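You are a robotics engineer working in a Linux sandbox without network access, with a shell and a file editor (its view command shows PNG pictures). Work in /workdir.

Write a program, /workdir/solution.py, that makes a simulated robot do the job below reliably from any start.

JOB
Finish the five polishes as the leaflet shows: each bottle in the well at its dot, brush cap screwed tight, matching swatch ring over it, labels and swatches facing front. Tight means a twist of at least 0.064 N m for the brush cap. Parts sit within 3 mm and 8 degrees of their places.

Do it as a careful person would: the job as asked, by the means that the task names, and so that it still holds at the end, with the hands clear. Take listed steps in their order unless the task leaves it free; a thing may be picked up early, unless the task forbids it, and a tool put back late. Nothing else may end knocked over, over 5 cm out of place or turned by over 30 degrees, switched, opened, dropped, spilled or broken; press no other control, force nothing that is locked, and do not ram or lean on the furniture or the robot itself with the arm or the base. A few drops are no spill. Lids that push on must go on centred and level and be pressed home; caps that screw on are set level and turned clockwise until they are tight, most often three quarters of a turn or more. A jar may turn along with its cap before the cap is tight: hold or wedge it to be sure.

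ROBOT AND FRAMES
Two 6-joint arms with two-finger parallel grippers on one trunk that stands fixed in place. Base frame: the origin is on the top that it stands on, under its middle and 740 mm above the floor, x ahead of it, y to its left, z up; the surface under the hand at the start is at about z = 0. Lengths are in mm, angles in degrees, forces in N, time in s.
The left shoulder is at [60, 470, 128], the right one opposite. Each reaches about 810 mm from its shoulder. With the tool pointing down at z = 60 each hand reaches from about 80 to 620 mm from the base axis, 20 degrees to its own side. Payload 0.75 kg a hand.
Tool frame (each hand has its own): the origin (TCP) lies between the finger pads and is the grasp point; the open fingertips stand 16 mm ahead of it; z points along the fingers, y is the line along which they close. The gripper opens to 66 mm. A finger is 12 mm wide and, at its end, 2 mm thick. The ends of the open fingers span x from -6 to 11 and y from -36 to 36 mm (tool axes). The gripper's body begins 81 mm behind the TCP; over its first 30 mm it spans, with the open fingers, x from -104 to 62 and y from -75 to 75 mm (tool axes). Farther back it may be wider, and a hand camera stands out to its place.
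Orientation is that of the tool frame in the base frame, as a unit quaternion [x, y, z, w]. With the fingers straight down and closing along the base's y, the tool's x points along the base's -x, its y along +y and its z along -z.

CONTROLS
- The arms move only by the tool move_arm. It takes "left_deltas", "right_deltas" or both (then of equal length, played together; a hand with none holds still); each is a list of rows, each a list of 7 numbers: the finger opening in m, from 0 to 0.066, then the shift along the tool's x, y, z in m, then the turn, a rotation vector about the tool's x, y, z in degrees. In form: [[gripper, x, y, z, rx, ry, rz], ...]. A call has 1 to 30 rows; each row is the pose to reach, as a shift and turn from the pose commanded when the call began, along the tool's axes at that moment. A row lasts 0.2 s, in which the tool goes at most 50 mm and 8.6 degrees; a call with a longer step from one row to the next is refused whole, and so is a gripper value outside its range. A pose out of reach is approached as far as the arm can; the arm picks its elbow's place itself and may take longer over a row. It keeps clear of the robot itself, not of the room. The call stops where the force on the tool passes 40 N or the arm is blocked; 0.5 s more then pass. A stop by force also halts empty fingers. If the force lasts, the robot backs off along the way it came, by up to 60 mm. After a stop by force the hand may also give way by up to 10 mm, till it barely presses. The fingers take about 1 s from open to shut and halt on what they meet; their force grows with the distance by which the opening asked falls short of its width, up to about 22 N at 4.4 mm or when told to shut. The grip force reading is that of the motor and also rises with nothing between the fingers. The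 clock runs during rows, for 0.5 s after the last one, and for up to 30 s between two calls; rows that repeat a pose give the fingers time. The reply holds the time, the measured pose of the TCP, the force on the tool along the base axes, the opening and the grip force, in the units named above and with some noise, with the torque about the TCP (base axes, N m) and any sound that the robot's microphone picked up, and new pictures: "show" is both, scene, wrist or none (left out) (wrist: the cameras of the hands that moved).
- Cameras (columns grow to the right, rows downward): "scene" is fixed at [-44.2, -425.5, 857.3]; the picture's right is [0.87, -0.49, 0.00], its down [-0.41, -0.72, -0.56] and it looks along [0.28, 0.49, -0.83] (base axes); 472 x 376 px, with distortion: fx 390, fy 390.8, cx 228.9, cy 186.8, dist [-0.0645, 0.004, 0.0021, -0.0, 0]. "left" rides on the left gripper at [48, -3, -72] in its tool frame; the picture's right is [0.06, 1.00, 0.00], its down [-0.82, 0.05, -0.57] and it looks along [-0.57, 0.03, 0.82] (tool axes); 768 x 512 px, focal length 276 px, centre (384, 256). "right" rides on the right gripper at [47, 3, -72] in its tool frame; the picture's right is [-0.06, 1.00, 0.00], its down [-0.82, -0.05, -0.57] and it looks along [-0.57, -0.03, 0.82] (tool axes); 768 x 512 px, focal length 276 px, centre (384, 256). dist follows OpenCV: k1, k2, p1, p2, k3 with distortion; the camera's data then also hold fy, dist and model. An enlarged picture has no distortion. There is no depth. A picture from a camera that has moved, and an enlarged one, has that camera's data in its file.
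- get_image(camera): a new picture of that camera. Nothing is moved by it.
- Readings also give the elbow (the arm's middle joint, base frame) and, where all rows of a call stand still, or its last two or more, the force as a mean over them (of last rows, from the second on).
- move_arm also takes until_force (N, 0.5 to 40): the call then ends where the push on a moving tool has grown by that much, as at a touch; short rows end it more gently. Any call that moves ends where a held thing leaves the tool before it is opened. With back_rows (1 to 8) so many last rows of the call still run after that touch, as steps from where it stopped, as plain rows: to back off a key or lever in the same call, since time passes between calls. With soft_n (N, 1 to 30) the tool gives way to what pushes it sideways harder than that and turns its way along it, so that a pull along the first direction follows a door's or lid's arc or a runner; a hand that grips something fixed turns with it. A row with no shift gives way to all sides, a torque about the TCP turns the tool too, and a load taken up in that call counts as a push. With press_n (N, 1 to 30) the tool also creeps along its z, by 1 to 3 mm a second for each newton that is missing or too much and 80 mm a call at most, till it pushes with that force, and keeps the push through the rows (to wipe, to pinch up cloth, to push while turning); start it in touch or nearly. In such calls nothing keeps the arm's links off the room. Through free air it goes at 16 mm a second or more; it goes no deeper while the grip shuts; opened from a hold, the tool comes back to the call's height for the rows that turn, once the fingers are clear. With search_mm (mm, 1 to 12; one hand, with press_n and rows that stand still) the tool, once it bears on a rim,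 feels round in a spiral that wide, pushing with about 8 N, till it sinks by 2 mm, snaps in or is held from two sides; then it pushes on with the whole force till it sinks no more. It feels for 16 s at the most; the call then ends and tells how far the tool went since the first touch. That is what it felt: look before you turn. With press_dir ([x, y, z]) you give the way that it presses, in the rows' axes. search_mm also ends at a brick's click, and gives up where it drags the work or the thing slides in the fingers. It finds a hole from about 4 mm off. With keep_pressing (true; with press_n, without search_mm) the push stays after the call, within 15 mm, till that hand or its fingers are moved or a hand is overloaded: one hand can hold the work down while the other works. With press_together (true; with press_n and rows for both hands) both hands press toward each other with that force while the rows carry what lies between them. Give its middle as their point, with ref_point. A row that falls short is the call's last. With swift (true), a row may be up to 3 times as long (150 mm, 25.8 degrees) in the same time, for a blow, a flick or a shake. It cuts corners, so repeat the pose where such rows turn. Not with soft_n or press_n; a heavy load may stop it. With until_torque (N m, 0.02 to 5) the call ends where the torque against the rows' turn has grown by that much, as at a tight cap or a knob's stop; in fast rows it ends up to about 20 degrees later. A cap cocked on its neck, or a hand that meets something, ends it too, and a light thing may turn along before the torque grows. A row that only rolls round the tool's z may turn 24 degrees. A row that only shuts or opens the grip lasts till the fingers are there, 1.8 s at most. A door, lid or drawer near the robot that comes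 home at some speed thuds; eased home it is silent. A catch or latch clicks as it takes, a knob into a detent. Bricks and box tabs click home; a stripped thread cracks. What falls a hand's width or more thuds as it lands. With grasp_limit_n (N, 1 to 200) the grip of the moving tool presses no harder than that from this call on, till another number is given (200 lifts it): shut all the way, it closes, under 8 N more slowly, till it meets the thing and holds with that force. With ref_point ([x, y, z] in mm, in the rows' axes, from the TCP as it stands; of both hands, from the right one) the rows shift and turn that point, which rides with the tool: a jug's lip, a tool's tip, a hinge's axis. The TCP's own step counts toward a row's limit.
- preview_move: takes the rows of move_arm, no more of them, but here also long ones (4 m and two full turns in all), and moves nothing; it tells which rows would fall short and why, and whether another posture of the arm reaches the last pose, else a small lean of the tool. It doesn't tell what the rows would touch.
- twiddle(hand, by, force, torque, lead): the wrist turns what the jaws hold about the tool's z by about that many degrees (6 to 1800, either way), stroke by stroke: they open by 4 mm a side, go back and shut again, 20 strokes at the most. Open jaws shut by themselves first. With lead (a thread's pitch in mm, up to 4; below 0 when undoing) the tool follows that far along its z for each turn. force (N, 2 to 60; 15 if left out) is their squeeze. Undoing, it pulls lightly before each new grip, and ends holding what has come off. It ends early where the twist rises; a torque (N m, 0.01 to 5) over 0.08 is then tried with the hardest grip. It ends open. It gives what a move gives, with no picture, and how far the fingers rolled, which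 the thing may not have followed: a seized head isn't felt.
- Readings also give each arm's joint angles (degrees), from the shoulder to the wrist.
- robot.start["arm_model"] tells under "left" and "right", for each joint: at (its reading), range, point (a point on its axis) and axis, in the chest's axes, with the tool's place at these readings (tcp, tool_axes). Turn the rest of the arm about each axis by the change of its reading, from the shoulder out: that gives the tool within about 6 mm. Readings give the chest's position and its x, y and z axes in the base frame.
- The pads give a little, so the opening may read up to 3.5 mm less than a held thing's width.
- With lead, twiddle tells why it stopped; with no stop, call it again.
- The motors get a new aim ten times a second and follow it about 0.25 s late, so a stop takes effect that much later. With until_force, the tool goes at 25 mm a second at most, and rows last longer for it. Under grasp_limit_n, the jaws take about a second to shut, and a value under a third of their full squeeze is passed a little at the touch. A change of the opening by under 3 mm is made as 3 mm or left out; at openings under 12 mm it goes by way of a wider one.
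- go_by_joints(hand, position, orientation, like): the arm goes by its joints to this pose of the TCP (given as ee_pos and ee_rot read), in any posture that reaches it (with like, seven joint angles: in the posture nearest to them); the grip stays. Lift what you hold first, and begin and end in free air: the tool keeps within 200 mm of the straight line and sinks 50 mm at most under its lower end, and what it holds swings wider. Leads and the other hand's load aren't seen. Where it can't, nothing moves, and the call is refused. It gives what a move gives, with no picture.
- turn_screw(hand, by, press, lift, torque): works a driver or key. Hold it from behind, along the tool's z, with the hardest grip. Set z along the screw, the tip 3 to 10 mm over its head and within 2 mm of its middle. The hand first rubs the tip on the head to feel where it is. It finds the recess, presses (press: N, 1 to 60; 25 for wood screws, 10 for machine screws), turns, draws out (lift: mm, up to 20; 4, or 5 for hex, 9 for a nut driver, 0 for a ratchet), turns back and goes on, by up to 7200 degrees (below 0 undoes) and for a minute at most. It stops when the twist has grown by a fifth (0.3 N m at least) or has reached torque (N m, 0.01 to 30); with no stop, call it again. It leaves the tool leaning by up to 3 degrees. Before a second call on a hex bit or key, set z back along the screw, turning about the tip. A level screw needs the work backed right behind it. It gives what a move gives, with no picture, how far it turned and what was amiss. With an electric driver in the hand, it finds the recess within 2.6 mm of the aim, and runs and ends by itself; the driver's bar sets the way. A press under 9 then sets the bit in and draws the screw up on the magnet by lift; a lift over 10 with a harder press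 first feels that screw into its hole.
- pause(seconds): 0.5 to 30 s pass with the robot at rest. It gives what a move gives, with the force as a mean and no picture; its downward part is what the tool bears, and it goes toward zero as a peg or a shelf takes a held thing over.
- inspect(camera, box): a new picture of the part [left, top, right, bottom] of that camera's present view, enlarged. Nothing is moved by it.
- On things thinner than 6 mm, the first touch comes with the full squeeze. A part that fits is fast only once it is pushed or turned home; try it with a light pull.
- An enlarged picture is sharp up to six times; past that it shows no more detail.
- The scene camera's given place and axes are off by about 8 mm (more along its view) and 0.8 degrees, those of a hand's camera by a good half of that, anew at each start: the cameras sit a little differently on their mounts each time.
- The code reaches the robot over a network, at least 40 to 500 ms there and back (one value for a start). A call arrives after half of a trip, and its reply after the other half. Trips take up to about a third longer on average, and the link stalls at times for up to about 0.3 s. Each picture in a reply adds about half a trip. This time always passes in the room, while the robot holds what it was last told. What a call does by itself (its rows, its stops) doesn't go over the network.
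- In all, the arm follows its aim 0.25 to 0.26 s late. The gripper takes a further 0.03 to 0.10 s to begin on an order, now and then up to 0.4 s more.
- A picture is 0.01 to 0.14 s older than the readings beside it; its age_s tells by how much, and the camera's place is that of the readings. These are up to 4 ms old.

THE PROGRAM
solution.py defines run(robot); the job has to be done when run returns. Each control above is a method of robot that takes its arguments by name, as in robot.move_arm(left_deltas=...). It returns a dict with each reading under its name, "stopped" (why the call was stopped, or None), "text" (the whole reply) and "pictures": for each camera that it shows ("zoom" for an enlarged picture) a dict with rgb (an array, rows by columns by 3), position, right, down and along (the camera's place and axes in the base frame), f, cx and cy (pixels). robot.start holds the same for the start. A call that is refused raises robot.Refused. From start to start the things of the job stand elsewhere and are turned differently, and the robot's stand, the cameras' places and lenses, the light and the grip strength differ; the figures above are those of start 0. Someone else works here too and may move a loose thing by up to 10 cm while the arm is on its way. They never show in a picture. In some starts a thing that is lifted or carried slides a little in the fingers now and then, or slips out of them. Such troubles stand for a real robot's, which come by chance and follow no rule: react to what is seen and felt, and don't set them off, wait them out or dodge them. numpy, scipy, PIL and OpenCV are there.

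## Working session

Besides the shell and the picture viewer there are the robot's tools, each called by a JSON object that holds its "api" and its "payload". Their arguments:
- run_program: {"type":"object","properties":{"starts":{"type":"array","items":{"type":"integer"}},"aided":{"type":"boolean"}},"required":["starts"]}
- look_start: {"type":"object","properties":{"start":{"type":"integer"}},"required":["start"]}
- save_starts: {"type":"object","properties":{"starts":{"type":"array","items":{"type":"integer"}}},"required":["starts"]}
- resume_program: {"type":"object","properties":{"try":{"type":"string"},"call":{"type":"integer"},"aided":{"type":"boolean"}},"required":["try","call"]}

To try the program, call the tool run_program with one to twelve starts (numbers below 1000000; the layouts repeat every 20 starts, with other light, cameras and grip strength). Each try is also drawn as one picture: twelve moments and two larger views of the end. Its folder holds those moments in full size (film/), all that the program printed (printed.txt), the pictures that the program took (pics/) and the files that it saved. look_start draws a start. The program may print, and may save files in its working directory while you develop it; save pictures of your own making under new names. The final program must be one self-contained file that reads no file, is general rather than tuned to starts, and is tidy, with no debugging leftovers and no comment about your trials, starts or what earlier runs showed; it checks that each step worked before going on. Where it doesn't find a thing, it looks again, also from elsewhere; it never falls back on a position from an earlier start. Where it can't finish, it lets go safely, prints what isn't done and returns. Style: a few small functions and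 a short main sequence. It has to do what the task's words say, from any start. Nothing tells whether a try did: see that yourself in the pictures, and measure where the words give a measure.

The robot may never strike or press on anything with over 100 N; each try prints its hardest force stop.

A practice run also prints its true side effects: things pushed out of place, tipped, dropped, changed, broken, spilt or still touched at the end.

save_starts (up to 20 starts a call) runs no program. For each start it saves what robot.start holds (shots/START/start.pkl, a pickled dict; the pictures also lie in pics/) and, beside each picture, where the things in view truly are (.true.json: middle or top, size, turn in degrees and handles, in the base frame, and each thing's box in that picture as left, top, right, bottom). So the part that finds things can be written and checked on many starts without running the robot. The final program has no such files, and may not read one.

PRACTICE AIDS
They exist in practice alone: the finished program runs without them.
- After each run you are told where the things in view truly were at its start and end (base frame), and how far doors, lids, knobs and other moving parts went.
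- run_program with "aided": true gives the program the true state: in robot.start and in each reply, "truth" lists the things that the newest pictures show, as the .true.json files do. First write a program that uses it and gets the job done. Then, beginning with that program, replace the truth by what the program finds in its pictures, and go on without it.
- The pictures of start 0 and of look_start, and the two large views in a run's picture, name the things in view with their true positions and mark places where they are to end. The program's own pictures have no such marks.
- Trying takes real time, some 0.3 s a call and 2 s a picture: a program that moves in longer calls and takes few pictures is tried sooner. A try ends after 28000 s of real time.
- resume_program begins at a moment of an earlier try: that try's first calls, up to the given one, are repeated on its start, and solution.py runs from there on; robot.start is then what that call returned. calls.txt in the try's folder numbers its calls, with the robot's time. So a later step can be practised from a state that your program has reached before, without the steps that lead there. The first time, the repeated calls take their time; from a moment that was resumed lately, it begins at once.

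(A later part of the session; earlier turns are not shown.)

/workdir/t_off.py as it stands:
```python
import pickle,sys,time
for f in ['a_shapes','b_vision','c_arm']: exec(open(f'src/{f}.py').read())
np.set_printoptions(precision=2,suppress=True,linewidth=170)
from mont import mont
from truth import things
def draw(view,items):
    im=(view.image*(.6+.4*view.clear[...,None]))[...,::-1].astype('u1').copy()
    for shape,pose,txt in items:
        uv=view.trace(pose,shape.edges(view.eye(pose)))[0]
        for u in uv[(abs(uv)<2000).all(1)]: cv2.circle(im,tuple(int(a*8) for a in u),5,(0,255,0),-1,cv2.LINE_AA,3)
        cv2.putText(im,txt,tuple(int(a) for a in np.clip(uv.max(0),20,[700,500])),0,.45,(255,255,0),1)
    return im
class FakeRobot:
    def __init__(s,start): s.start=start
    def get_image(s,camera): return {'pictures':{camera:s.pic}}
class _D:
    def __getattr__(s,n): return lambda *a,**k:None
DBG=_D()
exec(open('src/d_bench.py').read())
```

```bash
cd /workdir && cut -c1-170 runs/010_start104/log.txt | head -150; cat t4.py; cat t8.py
```

```text
   6 c4 v1 rack 0.91
   9 c6 v2 rack 0.99
  13 c8 v3 rack 0.97
  16 c10 v4 rack 1.00
  16 c10 v4 calibrated right [ 0.06  0.12  0.04 -1.58  1.22 -0.82] [ 4.02 -0.26 -3.5 ] [-0.01  0.   -0.77  0.06  0.25 -0.  ] [224.01  14.64] 86.86
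  26 c15 v6 rack 0.99
  29 c17 v7 rack 0.84
  34 c19 v8 rack 0.70
  37 c21 v9 rack 0.96
  39 c23 v10 rack 0.96
  39 c23 v10 calibrated left [-0.11  0.82 -0.03  2.72  1.09 -0.94] [-2.77  3.88  3.55] [-3.25 -5.53  9.96 -0.67  0.9  -0.55] [227.18  22.46] 87.42
  42 c25 v11   red bottle (array([201., 263.,  10.]), -3, 0, False)
  42 c25 v11   yellow bottle (array([282., 355.,  11.]), -102, 0, True)
  42 c25 v11   teal bottle (array([217., 398.,   8.]), -1, 1, False)
  42 c25 v11   purple bottle (array([273., 253.,   8.]), 17, 0, False)
  42 c25 v11   pink bottle (array([210., 312.,  11.]), 16, 1, False)
  46 c27 v12 PLAN red bottle True 13.29 left lean 10.00 [ -59.82    7.18  122.12    4.67   57.55 -149.62] [-73.83  57.52  42.47  -5.    69.08  20.25]
  50 c29 v13 pick red bottle 0.70 [ 0.63  1.47 -2.53 -0.14 -0.13  0.35]
  53 c31 v13 settle 1 [-0.51  0.39  1.06] [-0.1  -0.29  0.08]
  56 c34 v13 settle 2 [ 0.03 -0.67  1.37] [-0.   -0.25  0.02]
  57 c35 v13 gap 29.20 [-0.34  0.06  1.34 -0.01 -0.25 -0.14]
  67 c39 v14 in hand red bottle 0.72 [-0.18 -0.48 -0.26 -0.73 -0.67 -0.88]
  67 c39 v14 rack 0.28 [ 0.92 -0.93 -0.26  0.08 -0.16 -0.  ]
  70 c42 v14 settle 3 [0.06 0.35 1.45] [ 0.11  0.14 -0.01]
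  72 c43 v14 lowered [-0.27  0.16  0.79] [ 0.17 -0.34  0.12] [-2.0, 7.1, 7.4]
  77 c47 v15 placed red bottle 0.79 [ 0.58  0.25 -0.51  0.8  -1.27  0.07]
  77 c47 v15 PLAN yellow bottle True 8.85 left lean 0.00 [-26.14   2.08 126.55  -1.73  49.11 -14.4 ] [-73.27  51.3   53.62  -1.63  73.59 109.84]
  82 c49 v16 pick yellow bottle 0.79 [-2.11 -0.05 -4.19 -0.61 -0.13 -0.25]
  84 c51 v16 settle 1 [-1.32 -0.71  0.18] [ 0.13 -0.31  0.19]
  88 c55 v16 settle 3 [-0.03 -0.21  0.55] [0.25 0.17 0.29]
  90 c56 v16 gap 29.20 [0.13 0.29 0.54 0.25 0.17 0.29]
  99 c60 v17 in hand yellow bottle 0.85 [ 0.16  0.59 -2.3  -0.93 -0.3   0.21]
  99 c60 v17 rack 0.78 [-0.08 -1.23 -0.91 -0.12  0.13 -0.03]
 106 c67 v17 settle 6 [-0.2  -1.51  0.63] [0.06 0.1  0.08]
 108 c68 v17 lowered [-0.78 -0.2   0.67] [-0.07  0.1  -0.4 ] [1.2, -7.2, 13.5]
 112 c72 v18 placed yellow bottle 0.84 [-0.27  0.2  -0.41 -0.32 -0.16 -0.29]
 121 c75 v19 PLAN teal bottle True 8.97 left lean 0.00 [-23.06 -13.07 140.47  -1.77  50.93 -22.13] [-70.98  40.5   72.8   -1.55  65.17 111.96]
 122 c77 v20 pick teal bottle 0.83 [-0.17  0.18 -2.29 -0.5  -0.16  0.05]
 126 c80 v20 settle 2 [-0.35 -0.77  1.12] [0.03 0.07 0.12]
 129 c83 v20 settle 2 [0.37 0.39 0.2 ] [0.11 0.09 0.13]
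 130 c84 v20 gap 29.20 [ 0.35 -0.4   0.21  0.11  0.09  0.13]
 140 c88 v21 in hand teal bottle 0.84 [ 0.22  1.09 -1.71 -0.66 -0.48  0.07]
 140 c88 v21 rack 0.77 [-0.21 -1.07 -0.6  -0.12  0.18 -0.04]
 147 c95 v21 settle 6 [0.14 1.63 0.21] [ 0.09 -0.27  0.  ]
 149 c96 v21 lowered [-0.4   0.83  0.39] [ 0.42 -0.07  0.09] [0.2, -2.6, 9.3]
 154 c100 v22 placed teal bottle 0.80 [ 0.53 -0.59 -0.39 -0.32 -0.5  -0.31]
 166 c105 v24 PLAN purple bottle True 7.17 left lean 0.00 [ -44.3    11.59  116.98   -1.81   49.4  -151.29] [-68.09  31.39  87.99  -1.47  59.03 114.69]
 167 c107 v25 pick purple bottle 0.75 [-0.66  0.03 -0.15 -0.22  0.08  0.46]
 169 c108 v25 settle 0 [ 0.46  0.3  -1.54] [-0.04 -0.24  0.01]
 175 c114 v25 settle 5 [-0.77 -0.02 -0.01] [ 0.27 -0.05 -0.29]
 177 c115 v25 gap 29.20 [-0.28  0.06  0.17  0.04 -0.18 -0.04]
 190 c119 v26 in hand purple bottle 0.84 [-0.2   0.64 -1.29 -0.63  0.49  0.04]
 190 c119 v26 rack 0.72 [-0.41 -0.42 -0.24 -0.22  0.21 -0.09]
 196 c126 v26 settle 6 [ 1.26 -0.4   1.15] [0.1  0.08 0.22]
 198 c127 v26 lowered [0.01 0.51 0.36] [ 0.08 -0.34  0.33] [0.3, -0.4, 10.2]
 203 c131 v27 placed purple bottle 0.75 [ 1.09 -0.9  -0.02  0.04 -0.71 -0.67]
 203 c131 v27 PLAN pink bottle True 8.66 left lean 0.00 [-46.39  -3.08 132.51  -1.9   48.98  26.05] [ -63.76   22.86  101.17   -1.38   54.3  -151.11]
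 208 c133 v28 pick pink bottle 0.78 [-1.59  1.69 -1.61 -0.08  0.04 -1.28]
 211 c135 v28 settle 1 [-0.2  -0.7   0.32] [0.21 0.02 0.27]
 212 c136 v28 settle 0 [0.1 0.3 0.5] [-0.12 -0.19 -0.37]
 214 c137 v28 gap 29.20 [ 0.12 -0.78  1.67 -0.08  0.06 -0.27]
 223 c141 v29 in hand pink bottle 0.81 [ 0.52 -0.14 -0.35 -0.45  0.69 -0.13]
 223 c141 v29 rack 0.30 [-0.73  0.54  0.42  0.08  0.13 -0.11]
 225 c143 v29 settle 2 [ 0.45 -0.26 -1.3 ] [-0.21  0.07 -0.27]
 227 c144 v29 lowered [ 0.5  -0.11  1.4 ] [-0.2  -0.15  0.08] [-0.5, 2.3, 6.4]
 232 c148 v30 placed pink bottle 0.85 [-0.69 -0.94  0.29  0.66  0.88 -0.84]
 248 c161 v36   gold cap (array([ 283., -221.,   37.]), 0, 0, False)
 248 c161 v36   gold cap (array([ 276., -405.,   37.]), 0, 0, False)
 248 c161 v36   gold cap (array([ 281., -267.,   37.]), 0, 0, False)
 248 c161 v36   gold cap (array([ 280., -313.,   37.]), 0, 0, False)
 248 c161 v36   gold cap None
 248 c161 v36   red ring (array([ 214., -264.,    5.]), -92, 0, False)
 248 c161 v36   yellow ring (array([ 209., -402.,    5.]), -92, 0, False)
 248 c161 v36   teal ring (array([ 211., -356.,    5.]), -91, 0, False)
 248 c161 v36   purple ring (array([ 216., -218.,    6.]), -95, 0, False)
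 248 c161 v36   pink ring (array([ 212., -310.,    5.]), -93, 0, False)
 248 c161 v36 PLAN gold cap True 11.57 right lean 25.00 [ 36.43   7.35 120.35  32.65  39.59 -74.76] [ 72.71  54.06  45.06   8.35  56.39 -14.67]
 254 c163 v37 pick gold cap 0.89 [ 1.24 -0.63 -0.28 -0.05  0.41 -0.69]
 257 c166 v37 settle 2 [-0.9  -0.14  0.87] [-0.03  0.08  0.22]
 260 c169 v37 settle 2 [-0.34 -0.68 -0.53] [ 0.08 -0.07 -0.19]
 262 c170 v37 gap 17.00 [-0.92  0.72  0.39 -0.23 -0.34 -0.37]
 268 c173 v38 in hand gold cap 0.81 [-0.03 -0.87  0.15 -0.48  0.28  0.03]
 268 c173 v38 bottle 0.95 [ 0.49 -1.05  0.06  0.14 -0.23  1.95]
 275 c180 v38 settle 6 [1.21 0.56 0.8 ] [-0.26  0.05  0.05]
 278 c181 v38 lowered [0.19 4.24 8.72] [ 0.23 -1.14 -0.3 ] [2.2, 4.6, 11.5]
 283 c186 v40 placed gold cap 0.83 [ 0.05  6.3   7.62 -1.69 -0.2  -0.27]
 291 c189 v41 cap 0.51 [-0.45  1.11 -1.33 -0.18  0.06 -0.04]
 291 c189 v41 bottle 0.37 [ 1.16  0.31 -0.53 -0.07 -0.01  0.77]
 291 c189 v41 cap on bottle [  6.51  -1.23  45.88  -1.23   1.36 -91.07]
 298 c195 v41 settle 5 [ 0.32 -0.07 -1.03] [ 0.24 -0.05  0.09]
 388 c196 v41 twiddle None t: 388.2
left_ee_pos: [213.5, 132.2, 76.7]
left_ee_rot: [0.999, 0.047, 0.006, 0.019]
left_force: [1.1, -1.4, -1.0]
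left_mean force: [1.56, -2.65, 0.41]
left_torque: [-0.19, 0.03, 0.01]
left_finger_gap: 65.8
left_grip_force: 0.0
left_joint angles: [65.5, 7.6, 0.0, 110.5, 0.2, 59.6, -109.2]
left_elbow [  1.19 -10.94   2.12  -1.53   0.42 126.56] 65.80
 416 c197 v41 twiddle the arm has no room for the strokes t: 415.6
left_ee_pos: [214.0, 134.2, 77.6]
left_ee_rot: [0.859, -0.511, 0.016, 0.001]
left_force: [2.0, -3.4, 1.4]
left_torque: [0.1, 0.13, 0.04]
left_finger_gap: 16.8
left_grip_force: 12.9
left_joint angles: [65.9, 7.6, 0.0, 110.3, -1.1, 60.4, -175.1]
left_elbow: [100.1, 379.8, 418.0]
right_ee_pos: [   2.16   -9.13    1.02    0.6    -3.26 -166.54] 16.80
 420 c201 v42 cap 0.28 [-1.88 -5.74 -0.46  0.01  0.03  0.56]
 420 c201 v42 bottle 0.41 [-2.74 -0.33 -6.62 -0.06 -0.01 -2.8 ]
 420 c201 v42 cap on bottle [  3.55   1.14  53.    -1.13   1.13 -86.9 ]
 420 c201 v42 PLAN pink ring False 3.49 right lean 0.00 [ 45.36   1.57 132.58   1.71  44.58  49.53] [81.08 42.6  73.83  1.29 62.2  82.09]
 432 c205 v43 pick pink ring 0.80 [-0.03  0.48  0.36 -0.21  0.02  1.46]
 436 c208 v43 settle 2 [0.37 1.08 0.  ] [ 0.22  0.33 -0.29]
 441 c213 v43 settle 4 [-0.16 -0.55 -0.2 ] [ 0.18  0.01 -0.01]
 442 c214 v43 gap 26.00 [-0.38  0.98 -0.18 -0.05  0.03 -0.47]
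 448 c217 v44 in hand pink ring 0.70 [ 0.07 -0.34 -0.63 -0.74 -0.39 -0.82]
 455 c224 v44 settle 6 [1.71 0.04 1.47] [0.08 0.02 0.02]
 456 c225 v44 lowered [0.86 0.26 0.2 ] [-0.15 -0.33  0.13] [-1.3, -1.3, 12.0]
 461 c229 v45 placed pink ring 0.83 [-0.35  0.32  1.14 -1.79  0.2   0.62]
 461 c229 v45 PLAN pink ring True 18.69 left lean 0.00 [-80.    42.16  75.18  -3.55  61.77 -79.98] [-64.6   21.18  99.13  -1.44  58.04 118.15]
 470 c232 v46 pick pink ring 0.66 [ 1.13 -0.93  0.99 -0.51  0.04 -1.13]
 474 c236 v46 settle 3 [-0.79 -0.99  3.56] [-0.4  -0.26  0.08]
 481 c243 v46 settle 6 [ 0.63  0.06 -0.27] [ 0.06  0.12 -0.08]
 482 c244 v46 gap 26.00 [ 0.53 -0.68 -1.27  0.06 -0.   -0.09]
 492 c248 v47 in hand pink ring 0.65 [-0.06  0.24 -1.87  0.55  0.33 -0.37]
 492 c248 v47 cap 0.22 [ 3.16 -1.9   1.43 -0.09  0.23  0.5 ]
 499 c255 v47 settle 6 [1.58 0.85 0.21] [-0.18 -0.06  0.13]
 503 c256 v47 lowered [-1.23 -1.1   1.46] [-0.24 -0.06  0.06] [-1.2, 0.0, 14.0]
 507 c260 v48 placed pink ring 0.51 [-1.13  2.43  1.39 -1.12  1.7  -0.74]
 507 c260 v48 PLAN gold cap True 7.56 right lean 15.00 [ 50.05   3.75 121.68 -14.98  44.51  61.77] [ 77.66  43.34  62.66 -14.72  70.6   86.91]
 518 c264 v49 pick gold cap 0.97 [ 0.51 -0.53 -0.92 -0.11  0.47 -1.23]
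 520 c265 v49 settle 0 [-0.81 -0.26 -1.8 ] [ 0.24 -0.3  -0.11]
 525 c270 v49 settle 4 [ 0.19 -0.03 -0.56] [0.14 0.32 0.19]
 526 c271 v49 gap 16.80 [ 0.05  0.44 -0.82  0.17  0.06  0.42]
 531 c274 v50 in hand gold cap 0.93 [ 0.35 -0.04 -0.54  0.14  0.3  -0.14]
 531 c274 v50 bottle 0.91 [-0.04 -0.65  0.13  0.3   0.06  0.52]
 533 c275 v50 settle 1 [-0.43 -0.36 -1.24] [-0.15 -0.13  0.23]
 536 c276 v50 lowered [0.17 2.8  9.44] [-0.84 -0.69 -0.28] [0.5, 5.0, 18.2]
 542 c281 v52 placed gold cap 0.83 [-1.73  0.67  7.25 -0.29 -0.87 -0.03]
 549 c284 v53 cap 0.51 [ 1.12  0.85 -1.45  0.25  0.64  0.2 ]
 549 c284 v53 bottle 0.33 [ 1.81  1.82  3.08  0.09 -0.   -3.01]
 549 c284 v53 cap on bottle [ -0.18  -2.06  41.86  -0.09   0.07 -86.82]
 552 c286 v53 settle 1 [-0.07 -0.55 -0.29] [ 0.09 -0.16 -0.21]
 624 c287 v53 twiddle None t: 623.5
left_ee_pos: [214.7, 13.3, 63.6]
left_ee_rot: [0.93, -0.368, -0.001, 0.009]
left_force: [1.7, -5.9, 2.4]
exec(open('t_off.py').read()); exec(open('src/e_job.py').read())
for s in range(0,20):
    st=pickle.load(open(f'shots/{s}/start.pkl','rb')); b=Bench(FakeRobot(st)); T=things(s); t0=time.time()
    P=lambda t,z: frame((*t['centre'][:2],z),(0,0,t['yaw']))
    b.rack=P([t for t in T if 'rack' in t['name']][0],0)
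    for p,t in zip(b.bottles,[t for t in T if 'bottle' in t['name']]): p.pose=P(t,6)
    for p,t in zip(b.rings,[t for t in T if 'ring' in t['name']]): p.pose=P(t,6)@frame((0,2,0))
    for p,t in zip(b.caps,[t for t in T if 'cap' in t['name'] and t['tilt']<9]): p.pose=P(t,38)
    order=sorted(range(5),key=lambda i:put(b.rack,Rack.wells[i])[1]); out=[]
    def go(p,goal):
        if p.pose is None: out.append('-'); return
        w=b.plan(p,goal); tag=''
        if w is None:
            w=b.plan(p,relay_spot(b,p))
            if w: tag='%s%.0f>'%(w[1].side[0],w[0]); p.pose=w[3]; w=b.plan(p,goal)
        out.append(tag+('FAIL' if w is None else '%s%.0f/%.0f'%(w[1].side[0],tilt_of(w[2]@DOWN),w[0]))); p.pose=goal
    for i in order: go(b.bottles[i],b.rack@frame(Rack.wells[i]))
    out.append('|')
    for c,i in zip(b.caps,order[::-1]): go(c,b.rack@frame(Rack.wells[i]+(0,0,39)))
    out.append('|')
    for i in order: go(b.rings[i],b.rack@frame(Rack.wells[i]+(0,0,36)))
    print(s,' '.join(out),'%.0fs'%(time.time()-t0))
exec(open('t_off.py').read())
L=pickle.load(open(f'runs/{sys.argv[1]}/log.pkl','rb'))
hold0=grasp(Cap,0,15); bottle0=frame((218.9,15,8.1),(0,0,87))
for i,v in enumerate(L['views']):
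    if 'zoom' not in v: continue
    view=View(v['zoom'],v['camera'])
    cap=v['tool']@inv(hold0)
    cap=match(view,Cap,[cap],grid(span(3,.5),span(3,.5),[0]))
    cap,f1=refine(view,Cap,cap,(3,3,3,3,3,3),reaches=(8,6,4,3,2,1.5))
    for side in (1,-1): view.hide(put(v['tool'],Fingers.shadow(v['gap'])*(1,side,1)))
    view.hide(put(cap,Cap.body))
    b=match(view,Bottle,[bottle0],grid(span(4,.5),span(4,.5),[0]),floor=22)
    b,f2=refine(view,Bottle,b,(3,3,3,3,3,3),floor=22,reaches=(8,6,4,3,2,1.5))
    top=put(b,(0,0,47))
    print(i,'cap %.2f'%f1,offset(v['tool']@inv(hold0),cap)[:5],'bottle %.2f'%f2,top,offset(bottle0,b)[3:],'rim-neck',cap[:3,3]-top)
```

```bash
cd /workdir && for r in 011_start105 012_start105 013_start104 014_start5; do echo == $r; ls runs/$r | head -12 | tr '\n' ' '; echo; cut -c1-200 runs/$r/log.txt 2>/dev/null | head -60; done; cat exp/e12.py | tail -45
```

```text
== 011_start105
calls.txt film film.png log.txt pics printed.txt solution.py 
start 225.0 [289.9, 152.8, 79.2] j6 14.3 F [2.2, -1.4, 3.5] T [0.12, 0.14, -0.03] gap 30.0 0.1 None | ["left joints allow a turn about the tool's z of: [190.0, -160.0]"]
     polish bottle [293.0, 156.0, 33.0] -83.0 0 [9.0, 56.0] {}
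     cap [293.0, 156.0, 54.0] -84.0 0 [23.0, 85.0] {}
back 229.4 [288.1, 153.2, 76.2] j6 175.0 F [2.6, -4.5, 2.5] T [0.3, 0.12, -0.05] gap 30.0 0.0 None | ["left joints allow a turn about the tool's z of: [350.0, 0.0]"]
grip 230.6 [288.1, 153.4, 75.7] j6 175.2 F [-0.1, 0.1, 1.3] T [-0.02, -0.13, -0.04] gap 16.8 32.9 None | ["left joints allow a turn about the tool's z of: [350.0, 0.0]"]
     polish bottle [293.0, 156.0, 33.0] -84.0 0 [9.0, 56.0] {}
     cap [293.0, 156.0, 54.0] -85.0 0 [23.0, 86.0] {}
roll 234.1 [289.1, 153.9, 75.7] j6 115.6 F [0.6, 0.2, -0.1] T [-0.32, -0.14, 0.09] gap 16.8 33.0 None | ["left joints allow a turn about the tool's z of: [290.0, -60.0]"]
     polish bottle [293.0, 156.0, 33.0] -86.0 1 [9.0, 57.0] {}
     cap [293.0, 156.0, 54.0] -144.0 1 [23.0, 86.0] {}
roll 236.5 [289.5, 153.8, 75.7] j6 55.5 F [-0.4, -0.4, -0.3] T [-0.07, 0.06, 0.04] gap 16.8 32.7 None | ["left joints allow a turn about the tool's z of: [230.0, -120.0]"]
     polish bottle [292.0, 156.0, 34.0] -83.0 1 [10.0, 58.0] {}
     cap [293.0, 157.0, 54.0] 156.0 1 [23.0, 86.0] {}
roll 238.7 [289.0, 153.2, 76.0] j6 -4.2 F [-0.8, 0.1, 0.2] T [-0.21, -0.04, 0.09] gap 16.8 33.5 None | ["left joints allow a turn about the tool's z of: [170.0, -180.0]"]
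     polish bottle [292.0, 156.0, 34.0] -83.0 1 [10.0, 58.0] {}
     cap [293.0, 157.0, 54.0] 96.0 1 [23.0, 86.0] {}
roll 241.1 [288.8, 153.0, 76.0] j6 -64.4 F [-0.3, -1.5, 0.4] T [-0.25, -0.18, 0.05] gap 16.8 32.9 None | ["left joints allow a turn about the tool's z of: [110.0, -240.0]"]
     polish bottle [292.0, 156.0, 35.0] -83.0 1 [11.0, 58.0] {}
     cap [293.0, 156.0, 54.0] 36.0 1 [23.0, 86.0] {}
roll 243.4 [288.6, 153.0, 76.0] j6 -124.5 F [0.5, -1.1, 0.6] T [-0.24, -0.17, 0.05] gap 16.8 32.8 None | ["left joints allow a turn about the tool's z of: [50.0, -300.0]"]
     polish bottle [293.0, 156.0, 35.0] -83.0 1 [11.0, 59.0] {}
     cap [293.0, 156.0, 54.0] -24.0 1 [23.0, 86.0] {}
pause 244.5 [288.5, 152.9, 75.9] j6 -124.5 F [-0.4, 0.7, 0.3] T [-0.25, -0.06, 0.09] gap 17.0 33.4 None | []
open 245.7 [288.8, 153.2, 75.9] j6 -124.5 F [1.2, -0.9, 1.3] T [-0.23, -0.1, 0.04] gap 30.0 0.1 None | ["left joints allow a turn about the tool's z of: [50.0, -300.0]"]
     polish bottle [292.0, 156.0, 33.0] -83.0 0 [9.0, 56.0] {}
     cap [292.0, 156.0, 52.0] -24.0 0 [21.0, 83.0] {}
back 250.2 [289.4, 153.6, 75.9] j6 -99.7 F [1.6, -1.5, 1.9] T [0.09, 0.0, -0.04] gap 30.0 0.0 None | ["left joints allow a turn about the tool's z of: [70.0, -270.0]"]
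grip 251.5 [289.4, 154.1, 75.9] j6 -99.2 F [-1.5, 1.1, 0.8] T [-0.16, -0.04, -0.02] gap 16.8 32.7 None | ["left joints allow a turn about the tool's z of: [70.0, -270.0]"]
     polish bottle [292.0, 156.0, 33.0] -83.0 1 [9.0, 56.0] {}
     cap [292.0, 157.0, 52.0] -24.0 1 [21.0, 83.0] {}
roll 253.8 [289.2, 153.2, 75.9] j6 -158.6 F [0.0, 0.0, 0.1] T [-0.13, -0.1, 0.05] gap 16.8 33.0 None | ["left joints allow a turn about the tool's z of: [10.0, -330.0]"]
     polish bottle [292.0, 156.0, 33.0] -83.0 1 [9.0, 57.0] {}
     cap [292.0, 157.0, 52.0] -83.0 1 [21.0, 83.0] {}
roll 255.0 [288.9, 153.3, 75.7] j6 -175.2 F [-1.1, 0.3, 0.3] T [-0.16, -0.02, 0.09] gap 16.8 32.9 None | ['left hand out of reach, approached as far as the arm can: row 3 (row 3: joint 6 at its end (1
     polish bottle [292.0, 156.0, 33.0] -83.0 1 [9.0, 57.0] {}
     cap [292.0, 157.0, 52.0] -100.0 1 [21.0, 83.0] {}
roll 255.9 [288.2, 152.9, 75.7] j6 -175.2 F [-0.5, 3.0, -0.3] T [-0.18, -0.09, 0.06] gap 16.8 33.0 None | ['left hand out of reach, approached as far as the arm can: row 1 (row 1: joint 6 at its end (
     polish bottle [292.0, 156.0, 33.0] -83.0 1 [9.0, 57.0] {}
     cap [292.0, 157.0, 52.0] -100.0 1 [21.0, 83.0] {}
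roll 256.7 [288.0, 152.8, 75.6] j6 -175.3 F [-2.6, 3.7, -0.2] T [-0.35, -0.24, 0.04] gap 16.8 33.1 None | ['left hand out of reach, approached as far as the arm can: row 1 (row 1: joint 6 at its end (
     polish bottle [292.0, 156.0, 33.0] -83.0 1 [9.0, 57.0] {}
     cap [292.0, 157.0, 52.0] -101.0 1 [21.0, 83.0] {}
roll 257.6 [287.4, 152.5, 75.6] j6 -175.0 F [-1.3, 2.4, -0.6] T [-0.11, -0.18, 0.0] gap 16.8 33.1 None | ['left hand out of reach, approached as far as the arm can: row 1 (row 1: joint 6 at its end (1
     polish bottle [292.0, 156.0, 33.0] -83.0 2 [9.0, 57.0] {}
     cap [291.0, 156.0, 52.0] -101.0 1 [21.0, 83.0] {}
pause 258.8 [287.4, 152.5, 75.6] j6 -175.1 F [-0.6, 3.9, 0.2] T [-0.12, -0.29, 0.02] gap 16.8 33.6 None | []
open 259.9 [285.7, 151.5, 75.7] j6 -175.2 F [-2.2, 2.9, -1.1] T [-0.15, -0.2, -0.01] gap 29.8 0.1 None | ["left joints allow a turn about the tool's z of: [0.0, -350.0]"]
     polish bottle [292.0, 156.0, 33.0] -83.0 0 [9.0, 56.0] {}
     cap [292.0, 156.0, 51.0] -100.0 0 [20.0, 82.0] {}
back 262.2 [282.6, 150.1, 75.4] j6 -175.0 F [-4.0, 5.8, -0.3] T [-0.26, -0.13, 0.04] gap 29.8 0.0 None | ['left hand out of reach, approached as far as the arm can: row 3 (row 3: joint 6 at its end (1
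grip 263.6 [283.7, 150.8, 75.5] j6 -175.4 F [1.4, 0.7, 1.8] T [0.26, 0.13, 0.0] gap 16.8 33.1 None | ["left joints allow a turn about the tool's z of: [0.0, -350.0]"]
     polish bottle [291.0, 154.0, 34.0] -83.0 6 [9.0, 59.0] {}
     cap [289.0, 154.0, 53.0] -99.0 6 [21.0, 85.0] {}
roll 264.4 [283.5, 150.7, 75.5] j6 -175.1 F [-0.8, 3.6, 0.5] T [-0.06, 0.05, 0.05] gap 16.8 33.1 None | ['left hand out of reach, approached as far as the arm can: row 1 (row 1: joint 6 at its end (1 
     polish bottle [291.0, 154.0, 34.0] -83.0 6 [9.0, 59.0] {}
     cap [289.0, 154.0, 53.0] -99.0 6 [21.0, 85.0] {}
roll 265.2 [283.2, 150.5, 75.5] j6 -175.1 F [0.5, 2.2, 1.5] T [-0.01, 0.02, 0.03] gap 16.8 33.3 None | ['left hand out of reach, approached as far as the arm can: row 1 (row 1: joint 6 at its end (1 i
     polish bottle [291.0, 154.0, 34.0] -83.0 6 [9.0, 59.0] {}
     cap [289.0, 154.0, 53.0] -99.0 6 [21.0, 85.0] {}
roll 266.1 [282.8, 150.0, 75.4] j6 -175.1 F [-0.1, 4.0, 0.5] T [-0.14, -0.08, 0.08] gap 16.8 33.7 None | ['left hand out of reach, approached as far as the arm can: row 1 (row 1: joint 6 at its end (1
== 012_start105
calls.txt film film.png log.txt pics printed.txt solution.py 
start 225.0 [289.9, 152.8, 79.2] j6 14.3 F [2.2, -1.4, 3.5] Tz -0.03 gap 30.0 None | []
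       [('colo', [300.0, 39.0, 11.0], -83.0, 0), ('poli', [293.0, 156.0, 33.0], -83.0, 0), ('cap', [293.0, 156.0, 54.0], -84.0, 0)]
back 229.5 [288.2, 154.1, 76.0] j6 159.7 F [-3.9, 4.7, 0.2] Tz 0.04 gap 25.9 None | []
grip 230.8 [287.8, 153.7, 76.3] j6 159.7 F [-1.0, 1.5, 1.2] Tz -0.02 gap 16.8 None | []
       [('colo', [300.0, 39.0, 11.0], -83.0, 0), ('poli', [293.0, 156.0, 33.0], -83.0, 1), ('cap', [292.0, 156.0, 55.0], -84.0, 1)]
roll 241.5 [288.2, 153.0, 74.9] j6 -139.8 F [-2.4, 2.1, -0.4] Tz 0.08 gap 16.8 None | []
       [('colo', [300.0, 39.0, 11.0], -83.0, 0), ('poli', [293.0, 156.0, 34.0], -83.0, 2), ('cap', [293.0, 156.0, 53.0], -25.0, 2)]
   Tz [0.05, 0.07, 0.06, 0.04, 0.07, 0.04, 0.11, 0.08]
open 251.1 [287.7, 153.1, 74.9] j6 -140.1 F [-2.0, 1.9, 2.1] Tz -0.02 gap 25.7 None | []
back 255.5 [287.4, 152.9, 74.4] j6 159.5 F [-1.1, 0.8, 0.7] Tz -0.04 gap 25.7 None | []
grip 256.7 [287.5, 153.1, 74.4] j6 160.1 F [-2.0, 2.4, 1.2] Tz 0.05 gap 16.8 None | []
       [('colo', [300.0, 40.0, 11.0], -83.0, 0), ('poli', [292.0, 156.0, 33.0], -83.0, 1), ('cap', [292.0, 156.0, 52.0], -25.0, 1)]
roll 263.3 [288.1, 152.3, 72.0] j6 -139.7 F [-2.1, 0.7, 2.4] Tz 0.05 gap 16.8 None | []
       [('colo', [300.0, 40.0, 11.0], -83.0, 0), ('poli', [292.0, 156.0, 33.0], -83.0, 1), ('cap', [292.0, 156.0, 50.0], 35.0, 1)]
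   Tz [0.09, 0.07, 0.04, 0.07, 0.08, 0.05, 0.06, 0.04]
open 272.9 [288.4, 152.5, 72.1] j6 -140.5 F [-1.8, -0.3, 1.2] Tz 0.0 gap 26.6 None | []
back 277.4 [288.5, 153.2, 71.8] j6 160.0 F [-2.0, 2.8, 1.1] Tz 0.05 gap 26.6 None | []
grip 278.5 [288.7, 153.3, 71.8] j6 160.2 F [-2.5, 3.6, 0.1] Tz 0.04 gap 16.8 None | []
       [('colo', [300.0, 40.0, 11.0], -83.0, 0), ('poli', [292.0, 156.0, 33.0], -83.0, 1), ('cap', [293.0, 156.0, 50.0], 35.0, 1)]
roll 282.0 [289.0, 152.1, 71.7] j6 34.9 F [2.1, -3.1, 1.7] Tz -0.07 gap 16.8 stopped in row 14 (left hand): the torque grew by the amount asked; the commanded pose is now the measured one | ['stopped 
       [('colo', [300.0, 40.0, 11.0], -83.0, 0), ('poli', [293.0, 155.0, 33.0], -82.0, 0), ('cap', [293.0, 155.0, 49.0], -84.0, 0)]
   Tz [-0.03, -0.08, -0.06, -0.08, -0.1, -0.09, -0.05, -0.07]
more 291.3 [289.1, 152.3, 71.7] j6 31.8 F [-1.9, 3.1, -0.7] Tz 0.02 gap 16.8 None | []
       [('colo', [300.0, 40.0, 11.0], -83.0, 0), ('poli', [293.0, 155.0, 33.0], -86.0, 0), ('cap', [293.0, 155.0, 49.0], -87.0, 0)]
   Tz [0.0, 0.01, 0.04, 0.03, -0.02, 0.0, 0.03, 0.02]
more 300.5 [288.7, 152.6, 71.7] j6 29.3 F [-5.1, 3.7, -1.0] Tz 0.3 gap 16.8 None | []
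       [('colo', [300.0, 40.0, 11.0], -83.0, 0), ('poli', [293.0, 155.0, 33.0], -87.0, 0), ('cap', [293.0, 155.0, 49.0], -88.0, 0)]
   Tz [0.31, 0.3, 0.29, 0.3, 0.25, 0.29, 0.25, 0.28]
more 309.7 [288.8, 152.5, 71.7] j6 25.3 F [-1.2, 0.0, 0.0] Tz 0.26 gap 17.0 None | []
       [('colo', [300.0, 40.0, 11.0], -83.0, 0), ('poli', [293.0, 156.0, 33.0], -87.0, 0), ('cap', [293.0, 156.0, 49.0], -88.0, 0)]
   Tz [0.32, 0.31, 0.33, 0.28, 0.32, 0.26, 0.28, 0.24]
more 318.9 [288.9, 152.5, 71.7] j6 20.7 F [0.4, -1.1, 0.8] Tz 0.15 gap 17.0 None | []
       [('colo', [300.0, 40.0, 11.0], -83.0, 0), ('poli', [293.0, 156.0, 33.0], -87.0, 0), ('cap', [293.0, 156.0, 49.0], -88.0, 0)]
   Tz [0.15, 0.14, 0.17, 0.2, 0.16, 0.15, 0.17, 0.17]
more 328.3 [288.9, 152.5, 71.7] j6 16.5 F [-1.6, 1.1, 0.3] Tz 0.14 gap 16.8 None | []
       [('colo', [300.0, 40.0, 11.0], -83.0, 0), ('poli', [293.0, 156.0, 33.0], -87.0, 0), ('cap', [293.0, 156.0, 49.0], -88.0, 0)]
   Tz [0.15, 0.11, 0.13, 0.11, 0.1, 0.13, 0.13, 0.08]
more 337.5 [289.0, 152.4, 71.7] j6 12.9 F [-0.7, 0.0, 0.6] Tz 0.24 gap 16.8 None | []
       [('colo', [300.0, 40.0, 11.0], -83.0, 0), ('poli', [293.0, 156.0, 33.0], -87.0, 0), ('cap', [293.0, 156.0, 49.0], -88.0, 0)]
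   Tz [0.17, 0.2, 0.2, 0.2, 0.18, 0.18, 0.16, 0.19]
more 346.8 [289.0, 152.4, 71.7] j6 8.9 F [0.9, -2.8, 1.1] Tz 0.19 gap 16.8 None | []
       [('colo', [300.0, 40.0, 11.0], -83.0, 0), ('poli', [293.0, 155.0, 33.0], -87.0, 0), ('cap', [293.0, 155.0, 49.0], -88.0, 0)]
   Tz [0.18, 0.2, 0.2, 0.18, 0.18, 0.2, 0.21, 0.18]
more 356.1 [289.2, 152.3, 71.7] j6 5.5 F [2.1, -4.0, 0.3] Tz 0.29 gap 16.8 None | []
       [('colo', [300.0, 40.0, 11.0], -83.0, 0), ('poli', [293.0, 155.0, 33.0], -87.0, 0), ('cap', [293.0, 156.0, 49.0], -88.0, 0)]
   Tz [0.38, 0.35, 0.37, 0.37, 0.41, 0.37, 0.35, 0.32]
more 365.3 [289.1, 152.3, 71.7] j6 1.9 F [0.5, -3.1, 0.5] Tz 0.39 gap 16.8 None | []
       [('colo', [300.0, 40.0, 11.0], -83.0, 0), ('poli', [293.0, 156.0, 33.0], -87.0, 0), ('cap', [293.0, 156.0, 49.0], -88.0, 0)]
   Tz [0.42, 0.38, 0.37, 0.39, 0.35, 0.39, 0.39, 0.39]
more 374.5 [289.2, 152.2, 71.7] j6 -2.7 F [2.8, -3.7, 0.8] Tz 0.24 gap 17.0 None | []
       [('colo', [300.0, 40.0, 11.0], -83.0, 0), ('poli', [293.0, 156.0, 33.0], -87.0, 0), ('cap', [293.0, 156.0, 49.0], -88.0, 0)]
   Tz [0.24, 0.26, 0.22, 0.25, 0.2, 0.26, 0.22, 0.24]
open 384.3 [289.8, 153.0, 71.6] j6 -4.4 F [0.0, 0.9, 0.0] Tz 0.1 gap 25.9 None | []
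       [('colo', [300.0, 40.0, 11.0], -83.0, 0), ('poli', [293.0, 155.0, 33.0], -87.0, 0), ('cap', [293.0, 155.0, 48.0], -88.0, 0)]
grip 385.6 [289.6, 152.8, 71.7] j6 -4.4 F [3.2, -3.6, 0.8] Tz -0.05 gap 17.0 None | []
       [('colo', [300.0, 40.0, 11.0], -83.0, 0), ('poli', [293.0, 156.0, 33.0], -86.0, 1), ('cap', [293.0, 156.0, 49.0], -87.0, 1)]
undo 386.4 [289.5, 152.7, 71.7] j6 -1.2 F [0.7, -2.1, 1.3] Tz -0.05 gap 17.0 None | []
       [('colo', [300.0, 40.0, 11.0], -83.0, 0), ('poli', [293.0, 155.0, 33.0], -83.0, 1), ('cap', [293.0, 156.0, 49.0], -84.0, 1)]
   Tz [-0.06, -0.06, -0.04, -0.03, -0.05, -0.07, -0.03, -0.06]
undo 395.7 [289.6, 152.8, 71.7] j6 2.1 F [0.0, -1.1, 1.0] Tz -0.16 gap 17.0 None | []
== 013_start104
calls.txt film film.png log.pkl log.txt pics printed.txt solution.py 
   0 c1 v-1 tool x [-0.96  0.06 -0.27] base [218.93  15.03   8.13]
 536 c2 v-1 above [-1.03 -1.11 44.25] [ 0.99 -0.03 -0.15] [1.8, 6.1, 7.1]
 536 c3 v0        [('poli', [220.0, 18.0, 33.0], 87.0, 1), ('cap', [220.0, 18.0, 55.0], -94.0, 1)]
 542 c10 v0 settle 6 [0.81 1.05 1.7 ] [ 0.19 -0.01 -0.16]
 542 c10 v0 ready 0 0 [-0.91 -0.26 48.47] [ 0.19 -0.01 -0.16] [0.3, 5.5, -4.0]
 544 c11 v0   peck [-0.4   0.27 44.22] [-0.25  0.12 -0.01] [1.1, 6.7, 7.9]
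 544 c12 v1        [('poli', [220.0, 20.0, 33.0], 87.0, 0), ('cap', [220.0, 20.0, 54.0], -94.0, 0)]
 552 c20 v1 settle 6 [-0.11  0.76  3.52] [ 0.19 -0.01 -0.16]
 552 c20 v1 ready 0 -1 [-0.22 -1.66 48.77] [ 0.19 -0.01 -0.16] [2.6, 12.7, -3.9]
 554 c21 v1   peck [-0.41 -1.83 44.29] [-0.08 -0.46 -0.27] [-0.1, 6.7, 7.5]
 554 c22 v2        [('poli', [220.0, 18.0, 33.0], 87.0, 1), ('cap', [220.0, 18.0, 55.0], -94.0, 1)]
 562 c30 v2 settle 6 [-0.19 -0.83 -0.72] [ 0.11 -0.    0.08]
 562 c30 v2 ready 0 -2 [-0.01 -2.29 50.66] [ 0.11 -0.    0.08] [-2.3, -9.8, -1.6]
 563 c31 v2   peck [ 0.17 -2.2  47.18] [ 0.32 -0.01 -0.07] [-1.3, 1.4, 3.5]
 563 c32 v3        [('poli', [220.0, 18.0, 35.0], 87.0, 1), ('cap', [221.0, 18.0, 57.0], -94.0, 1)]
 569 c38 v3 settle 5 [-0.15 -0.19 -0.82] [-0.45 -0.1   0.26]
 569 c38 v3 ready 0 -3 [ 0.15 -2.81 50.82] [-0.45 -0.1   0.26] [3.9, 19.5, -0.2]
 571 c39 v3   peck [-0.16 -2.35 45.05] [-0.37 -0.34  0.11] [-2.9, -11.1, 2.7]
 571 c40 v4        [('poli', [220.0, 18.0, 33.0], 87.0, 2), ('cap', [220.0, 17.0, 55.0], -94.0, 2)]
 579 c48 v4 settle 6 [-1.37  0.54  0.86] [0.01 0.   0.21]
 579 c48 v4 ready 0 1 [ 1.37  0.46 49.14] [0.01 0.   0.21] [1.8, 2.4, -6.4]
 580 c49 v4   peck [ 1.15  0.3  45.73] [-0.14  0.01 -0.02] [0.8, 0.8, 4.4]
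 580 c50 v5        [('poli', [221.0, 20.0, 33.0], 87.0, 2), ('cap', [221.0, 20.0, 55.0], -94.0, 2)]
 588 c58 v5 settle 6 [0.62 0.25 0.76] [ 0.14 -0.    0.33]
 588 c58 v5 ready 1 0 [ 1.4   0.2  52.75] [ 0.14 -0.    0.33] [-2.4, -12.3, -3.6]
 590 c59 v5   peck [ 1.8   0.49 47.99] [-0.36  0.13  0.02] [-0.8, 0.0, 5.2]
 590 c60 v6        [('poli', [221.0, 20.0, 36.0], 87.0, 2), ('cap', [222.0, 20.0, 58.0], -94.0, 2)]
 597 c68 v6 settle 6 [-0.33  0.2   0.36] [-0.02  0.   -0.02]
 597 c68 v6 ready 1 -1 [ 1.08 -1.26 49.94] [-0.02  0.   -0.02] [-2.5, -9.8, -2.9]
 599 c69 v6   peck [ 0.5  -1.36 45.83] [-0.04  0.12 -0.15] [-1.3, -5.5, 2.1]
 599 c70 v7        [('poli', [220.0, 18.0, 34.0], 87.0, 2), ('cap', [221.0, 18.0, 56.0], -94.0, 2)]
 607 c78 v7 settle 6 [ 0.61 -0.35 -0.34] [-0.02  0.   -0.02]
 607 c78 v7 ready 1 -2 [ 0.48 -1.66 50.34] [-0.02  0.   -0.02] [1.6, 8.2, 0.8]
 608 c79 v7   peck [ 1.25 -1.89 45.73] [-0.12  0.01  0.09] [0.9, 4.1, 3.4]
 608 c80 v8        [('poli', [221.0, 18.0, 33.0], 87.0, 2), ('cap', [222.0, 18.0, 55.0], -94.0, 2)]
 616 c88 v8 settle 6 [-0.44  0.29 -0.43] [-0.12  0.12  0.11]
 616 c88 v8 ready -1 -2 [-0.56 -2.39 50.43] [-0.12  0.12  0.11] [-0.8, -10.7, -3.1]
 618 c89 v8   peck [-0.85 -2.32 46.58] [-0.06 -0.35 -0.15] [1.8, 2.1, 3.8]
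 618 c90 v9        [('poli', [219.0, 18.0, 34.0], 87.0, 2), ('cap', [219.0, 18.0, 56.0], -94.0, 2)]
 626 c98 v9 settle 6 [-0.65  0.03  0.74] [-0.13 -0.12  0.11]
 626 c98 v9 ready -1 -1 [-0.74 -0.77 50.05] [-0.13 -0.12  0.11] [2.7, 11.3, -3.7]
 628 c99 v9   peck [-1.02 -0.66 45.35] [-0.12 -0.    0.21] [-1.6, -4.4, 3.3]
 628 c100 v10        [('poli', [220.0, 19.0, 33.0], 87.0, 1), ('cap', [220.0, 19.0, 55.0], -94.0, 1)]
 635 c108 v10 settle 6 [0.   0.45 0.35] [-0.04 -0.   -0.13]
 635 c108 v10 ready -1 0 [-1.   -0.45 49.65] [-0.04 -0.   -0.13] [-2.2, -14.0, -3.1]
 637 c109 v10   peck [-1.11 -0.19 47.44] [-0.16  0.   -0.12] [0.4, 2.1, 4.1]
 637 c110 v11        [('poli', [220.0, 20.0, 35.0], 87.0, 1), ('cap', [220.0, 19.0, 57.0], -93.0, 1)]
 645 c118 v11 settle 6 [ 0.09 -1.1  -0.3 ] [-0.21  0.13  0.24]
 645 c118 v11 ready 2 -1 [ 2.31 -0.65 50.3 ] [-0.21  0.13  0.24] [-3.0, -3.0, -3.3]
 646 c119 v11   peck [ 2.98  0.18 46.68] [-0.35  0.14  0.01] [-2.7, -0.1, 6.7]
 646 c120 v12        [('poli', [221.0, 20.0, 34.0], 87.0, 4), ('cap', [223.0, 20.0, 56.0], -93.0, 4)]
 653 c127 v12 settle 6 [ 0.17 -0.11 -0.69] [ 0.05 -0.24 -0.25]
 653 c127 v12 ready -2 -1 [-2.17 -0.89 50.69] [ 0.05 -0.24 -0.25] [3.8, 5.3, -1.8]
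 655 c128 v12   peck [-2.71 -0.   45.75] [-0.21  0.   -0.47] [0.1, -9.7, 1.6]
 655 c129 v13        [('poli', [218.0, 20.0, 33.0], 87.0, 1), ('cap', [218.0, 19.0, 55.0], -91.0, 1)]
 663 c137 v13 settle 6 [ 1.55 -0.35  0.45] [ 0.07  0.22 -0.25]
 663 c137 v13 ready 0 0 [-1.51  0.58 49.55] [ 0.07  0.22 -0.25] [-3.2, -11.3, -1.0]
 664 c138 v13   peck [-0.62  0.93 45.36] [ 0.11 -0.01  0.19] [-2.7, -4.9, 5.5]
 664 c139 v14        [('poli', [220.0, 20.0, 33.0], 87.0, 1), ('cap', [220.0, 20.0, 55.0], -92.0, 1)]
 670 c144 v14 settle 4 [ 0.2   0.19 -0.54] [-0.12  0.    0.11]
== 014_start5
calls.txt film film.png log.pkl pics printed.txt solution.py 
import numpy as np
def run(robot):
    f=open('log.txt','w')
    def P(*a): print(*a,file=f,flush=True)
    def rep(tag,r): P(tag,r['t'],r['left_ee_pos'],'j6',r['left_joint angles'][6],'F',r['left_force'],'Tz',r['left_torque'][2],'gap',r['left_finger_gap'],r['stopped'],'|',[l for l in r['text'].split('\n') if not l.startswith(('left','right_','t:','chest'))]); return r
    def truth():
        r=robot.get_image(camera='scene')
        P('      ',[(th['name'][6:10],th['centre'],th['yaw'],th['tilt']) for th in r['truth'] if ('cap' in th['name'] or 'bottle' in th['name'] or 'rack' in th['name']) and abs(th['centre'][1]-160)<(140 if 'rack' in th['name'] else 30)])
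    def roll(g,a,n,dz=0,**o): return robot.move_arm(left_deltas=[[g,0,0,dz*(i+1)/n/1000,0,0,a*(i+1)/n] for i in range(n)],**o)
    def tz():
        P('   Tz', [robot.pause(seconds=.5)['left_torque'][2] for _ in range(8)])
    rep('start',robot.start); truth()
    for stroke in range(3):
        j=robot.pause(seconds=.5)['left_joint angles'][6]
        rep('back',roll(.026,-(160-j),14))
        rep('grip',roll(0,0,2)); truth()
        r=rep('roll',roll(0,300,30,2.2,until_torque=.08)); truth(); tz()
        if r['stopped']: break
        rep('open',roll(.026,0,2))
    for k in range(10):
        rep('more',roll(0,4,1)); truth(); tz()
    rep('open',roll(.026,0,2)); truth()
    rep('grip',roll(0,0,2)); truth()
    for k in range(4):
        rep('undo',roll(0,-4,1)); truth(); tz()
    rep('open',roll(.026,0,2)); truth()
```

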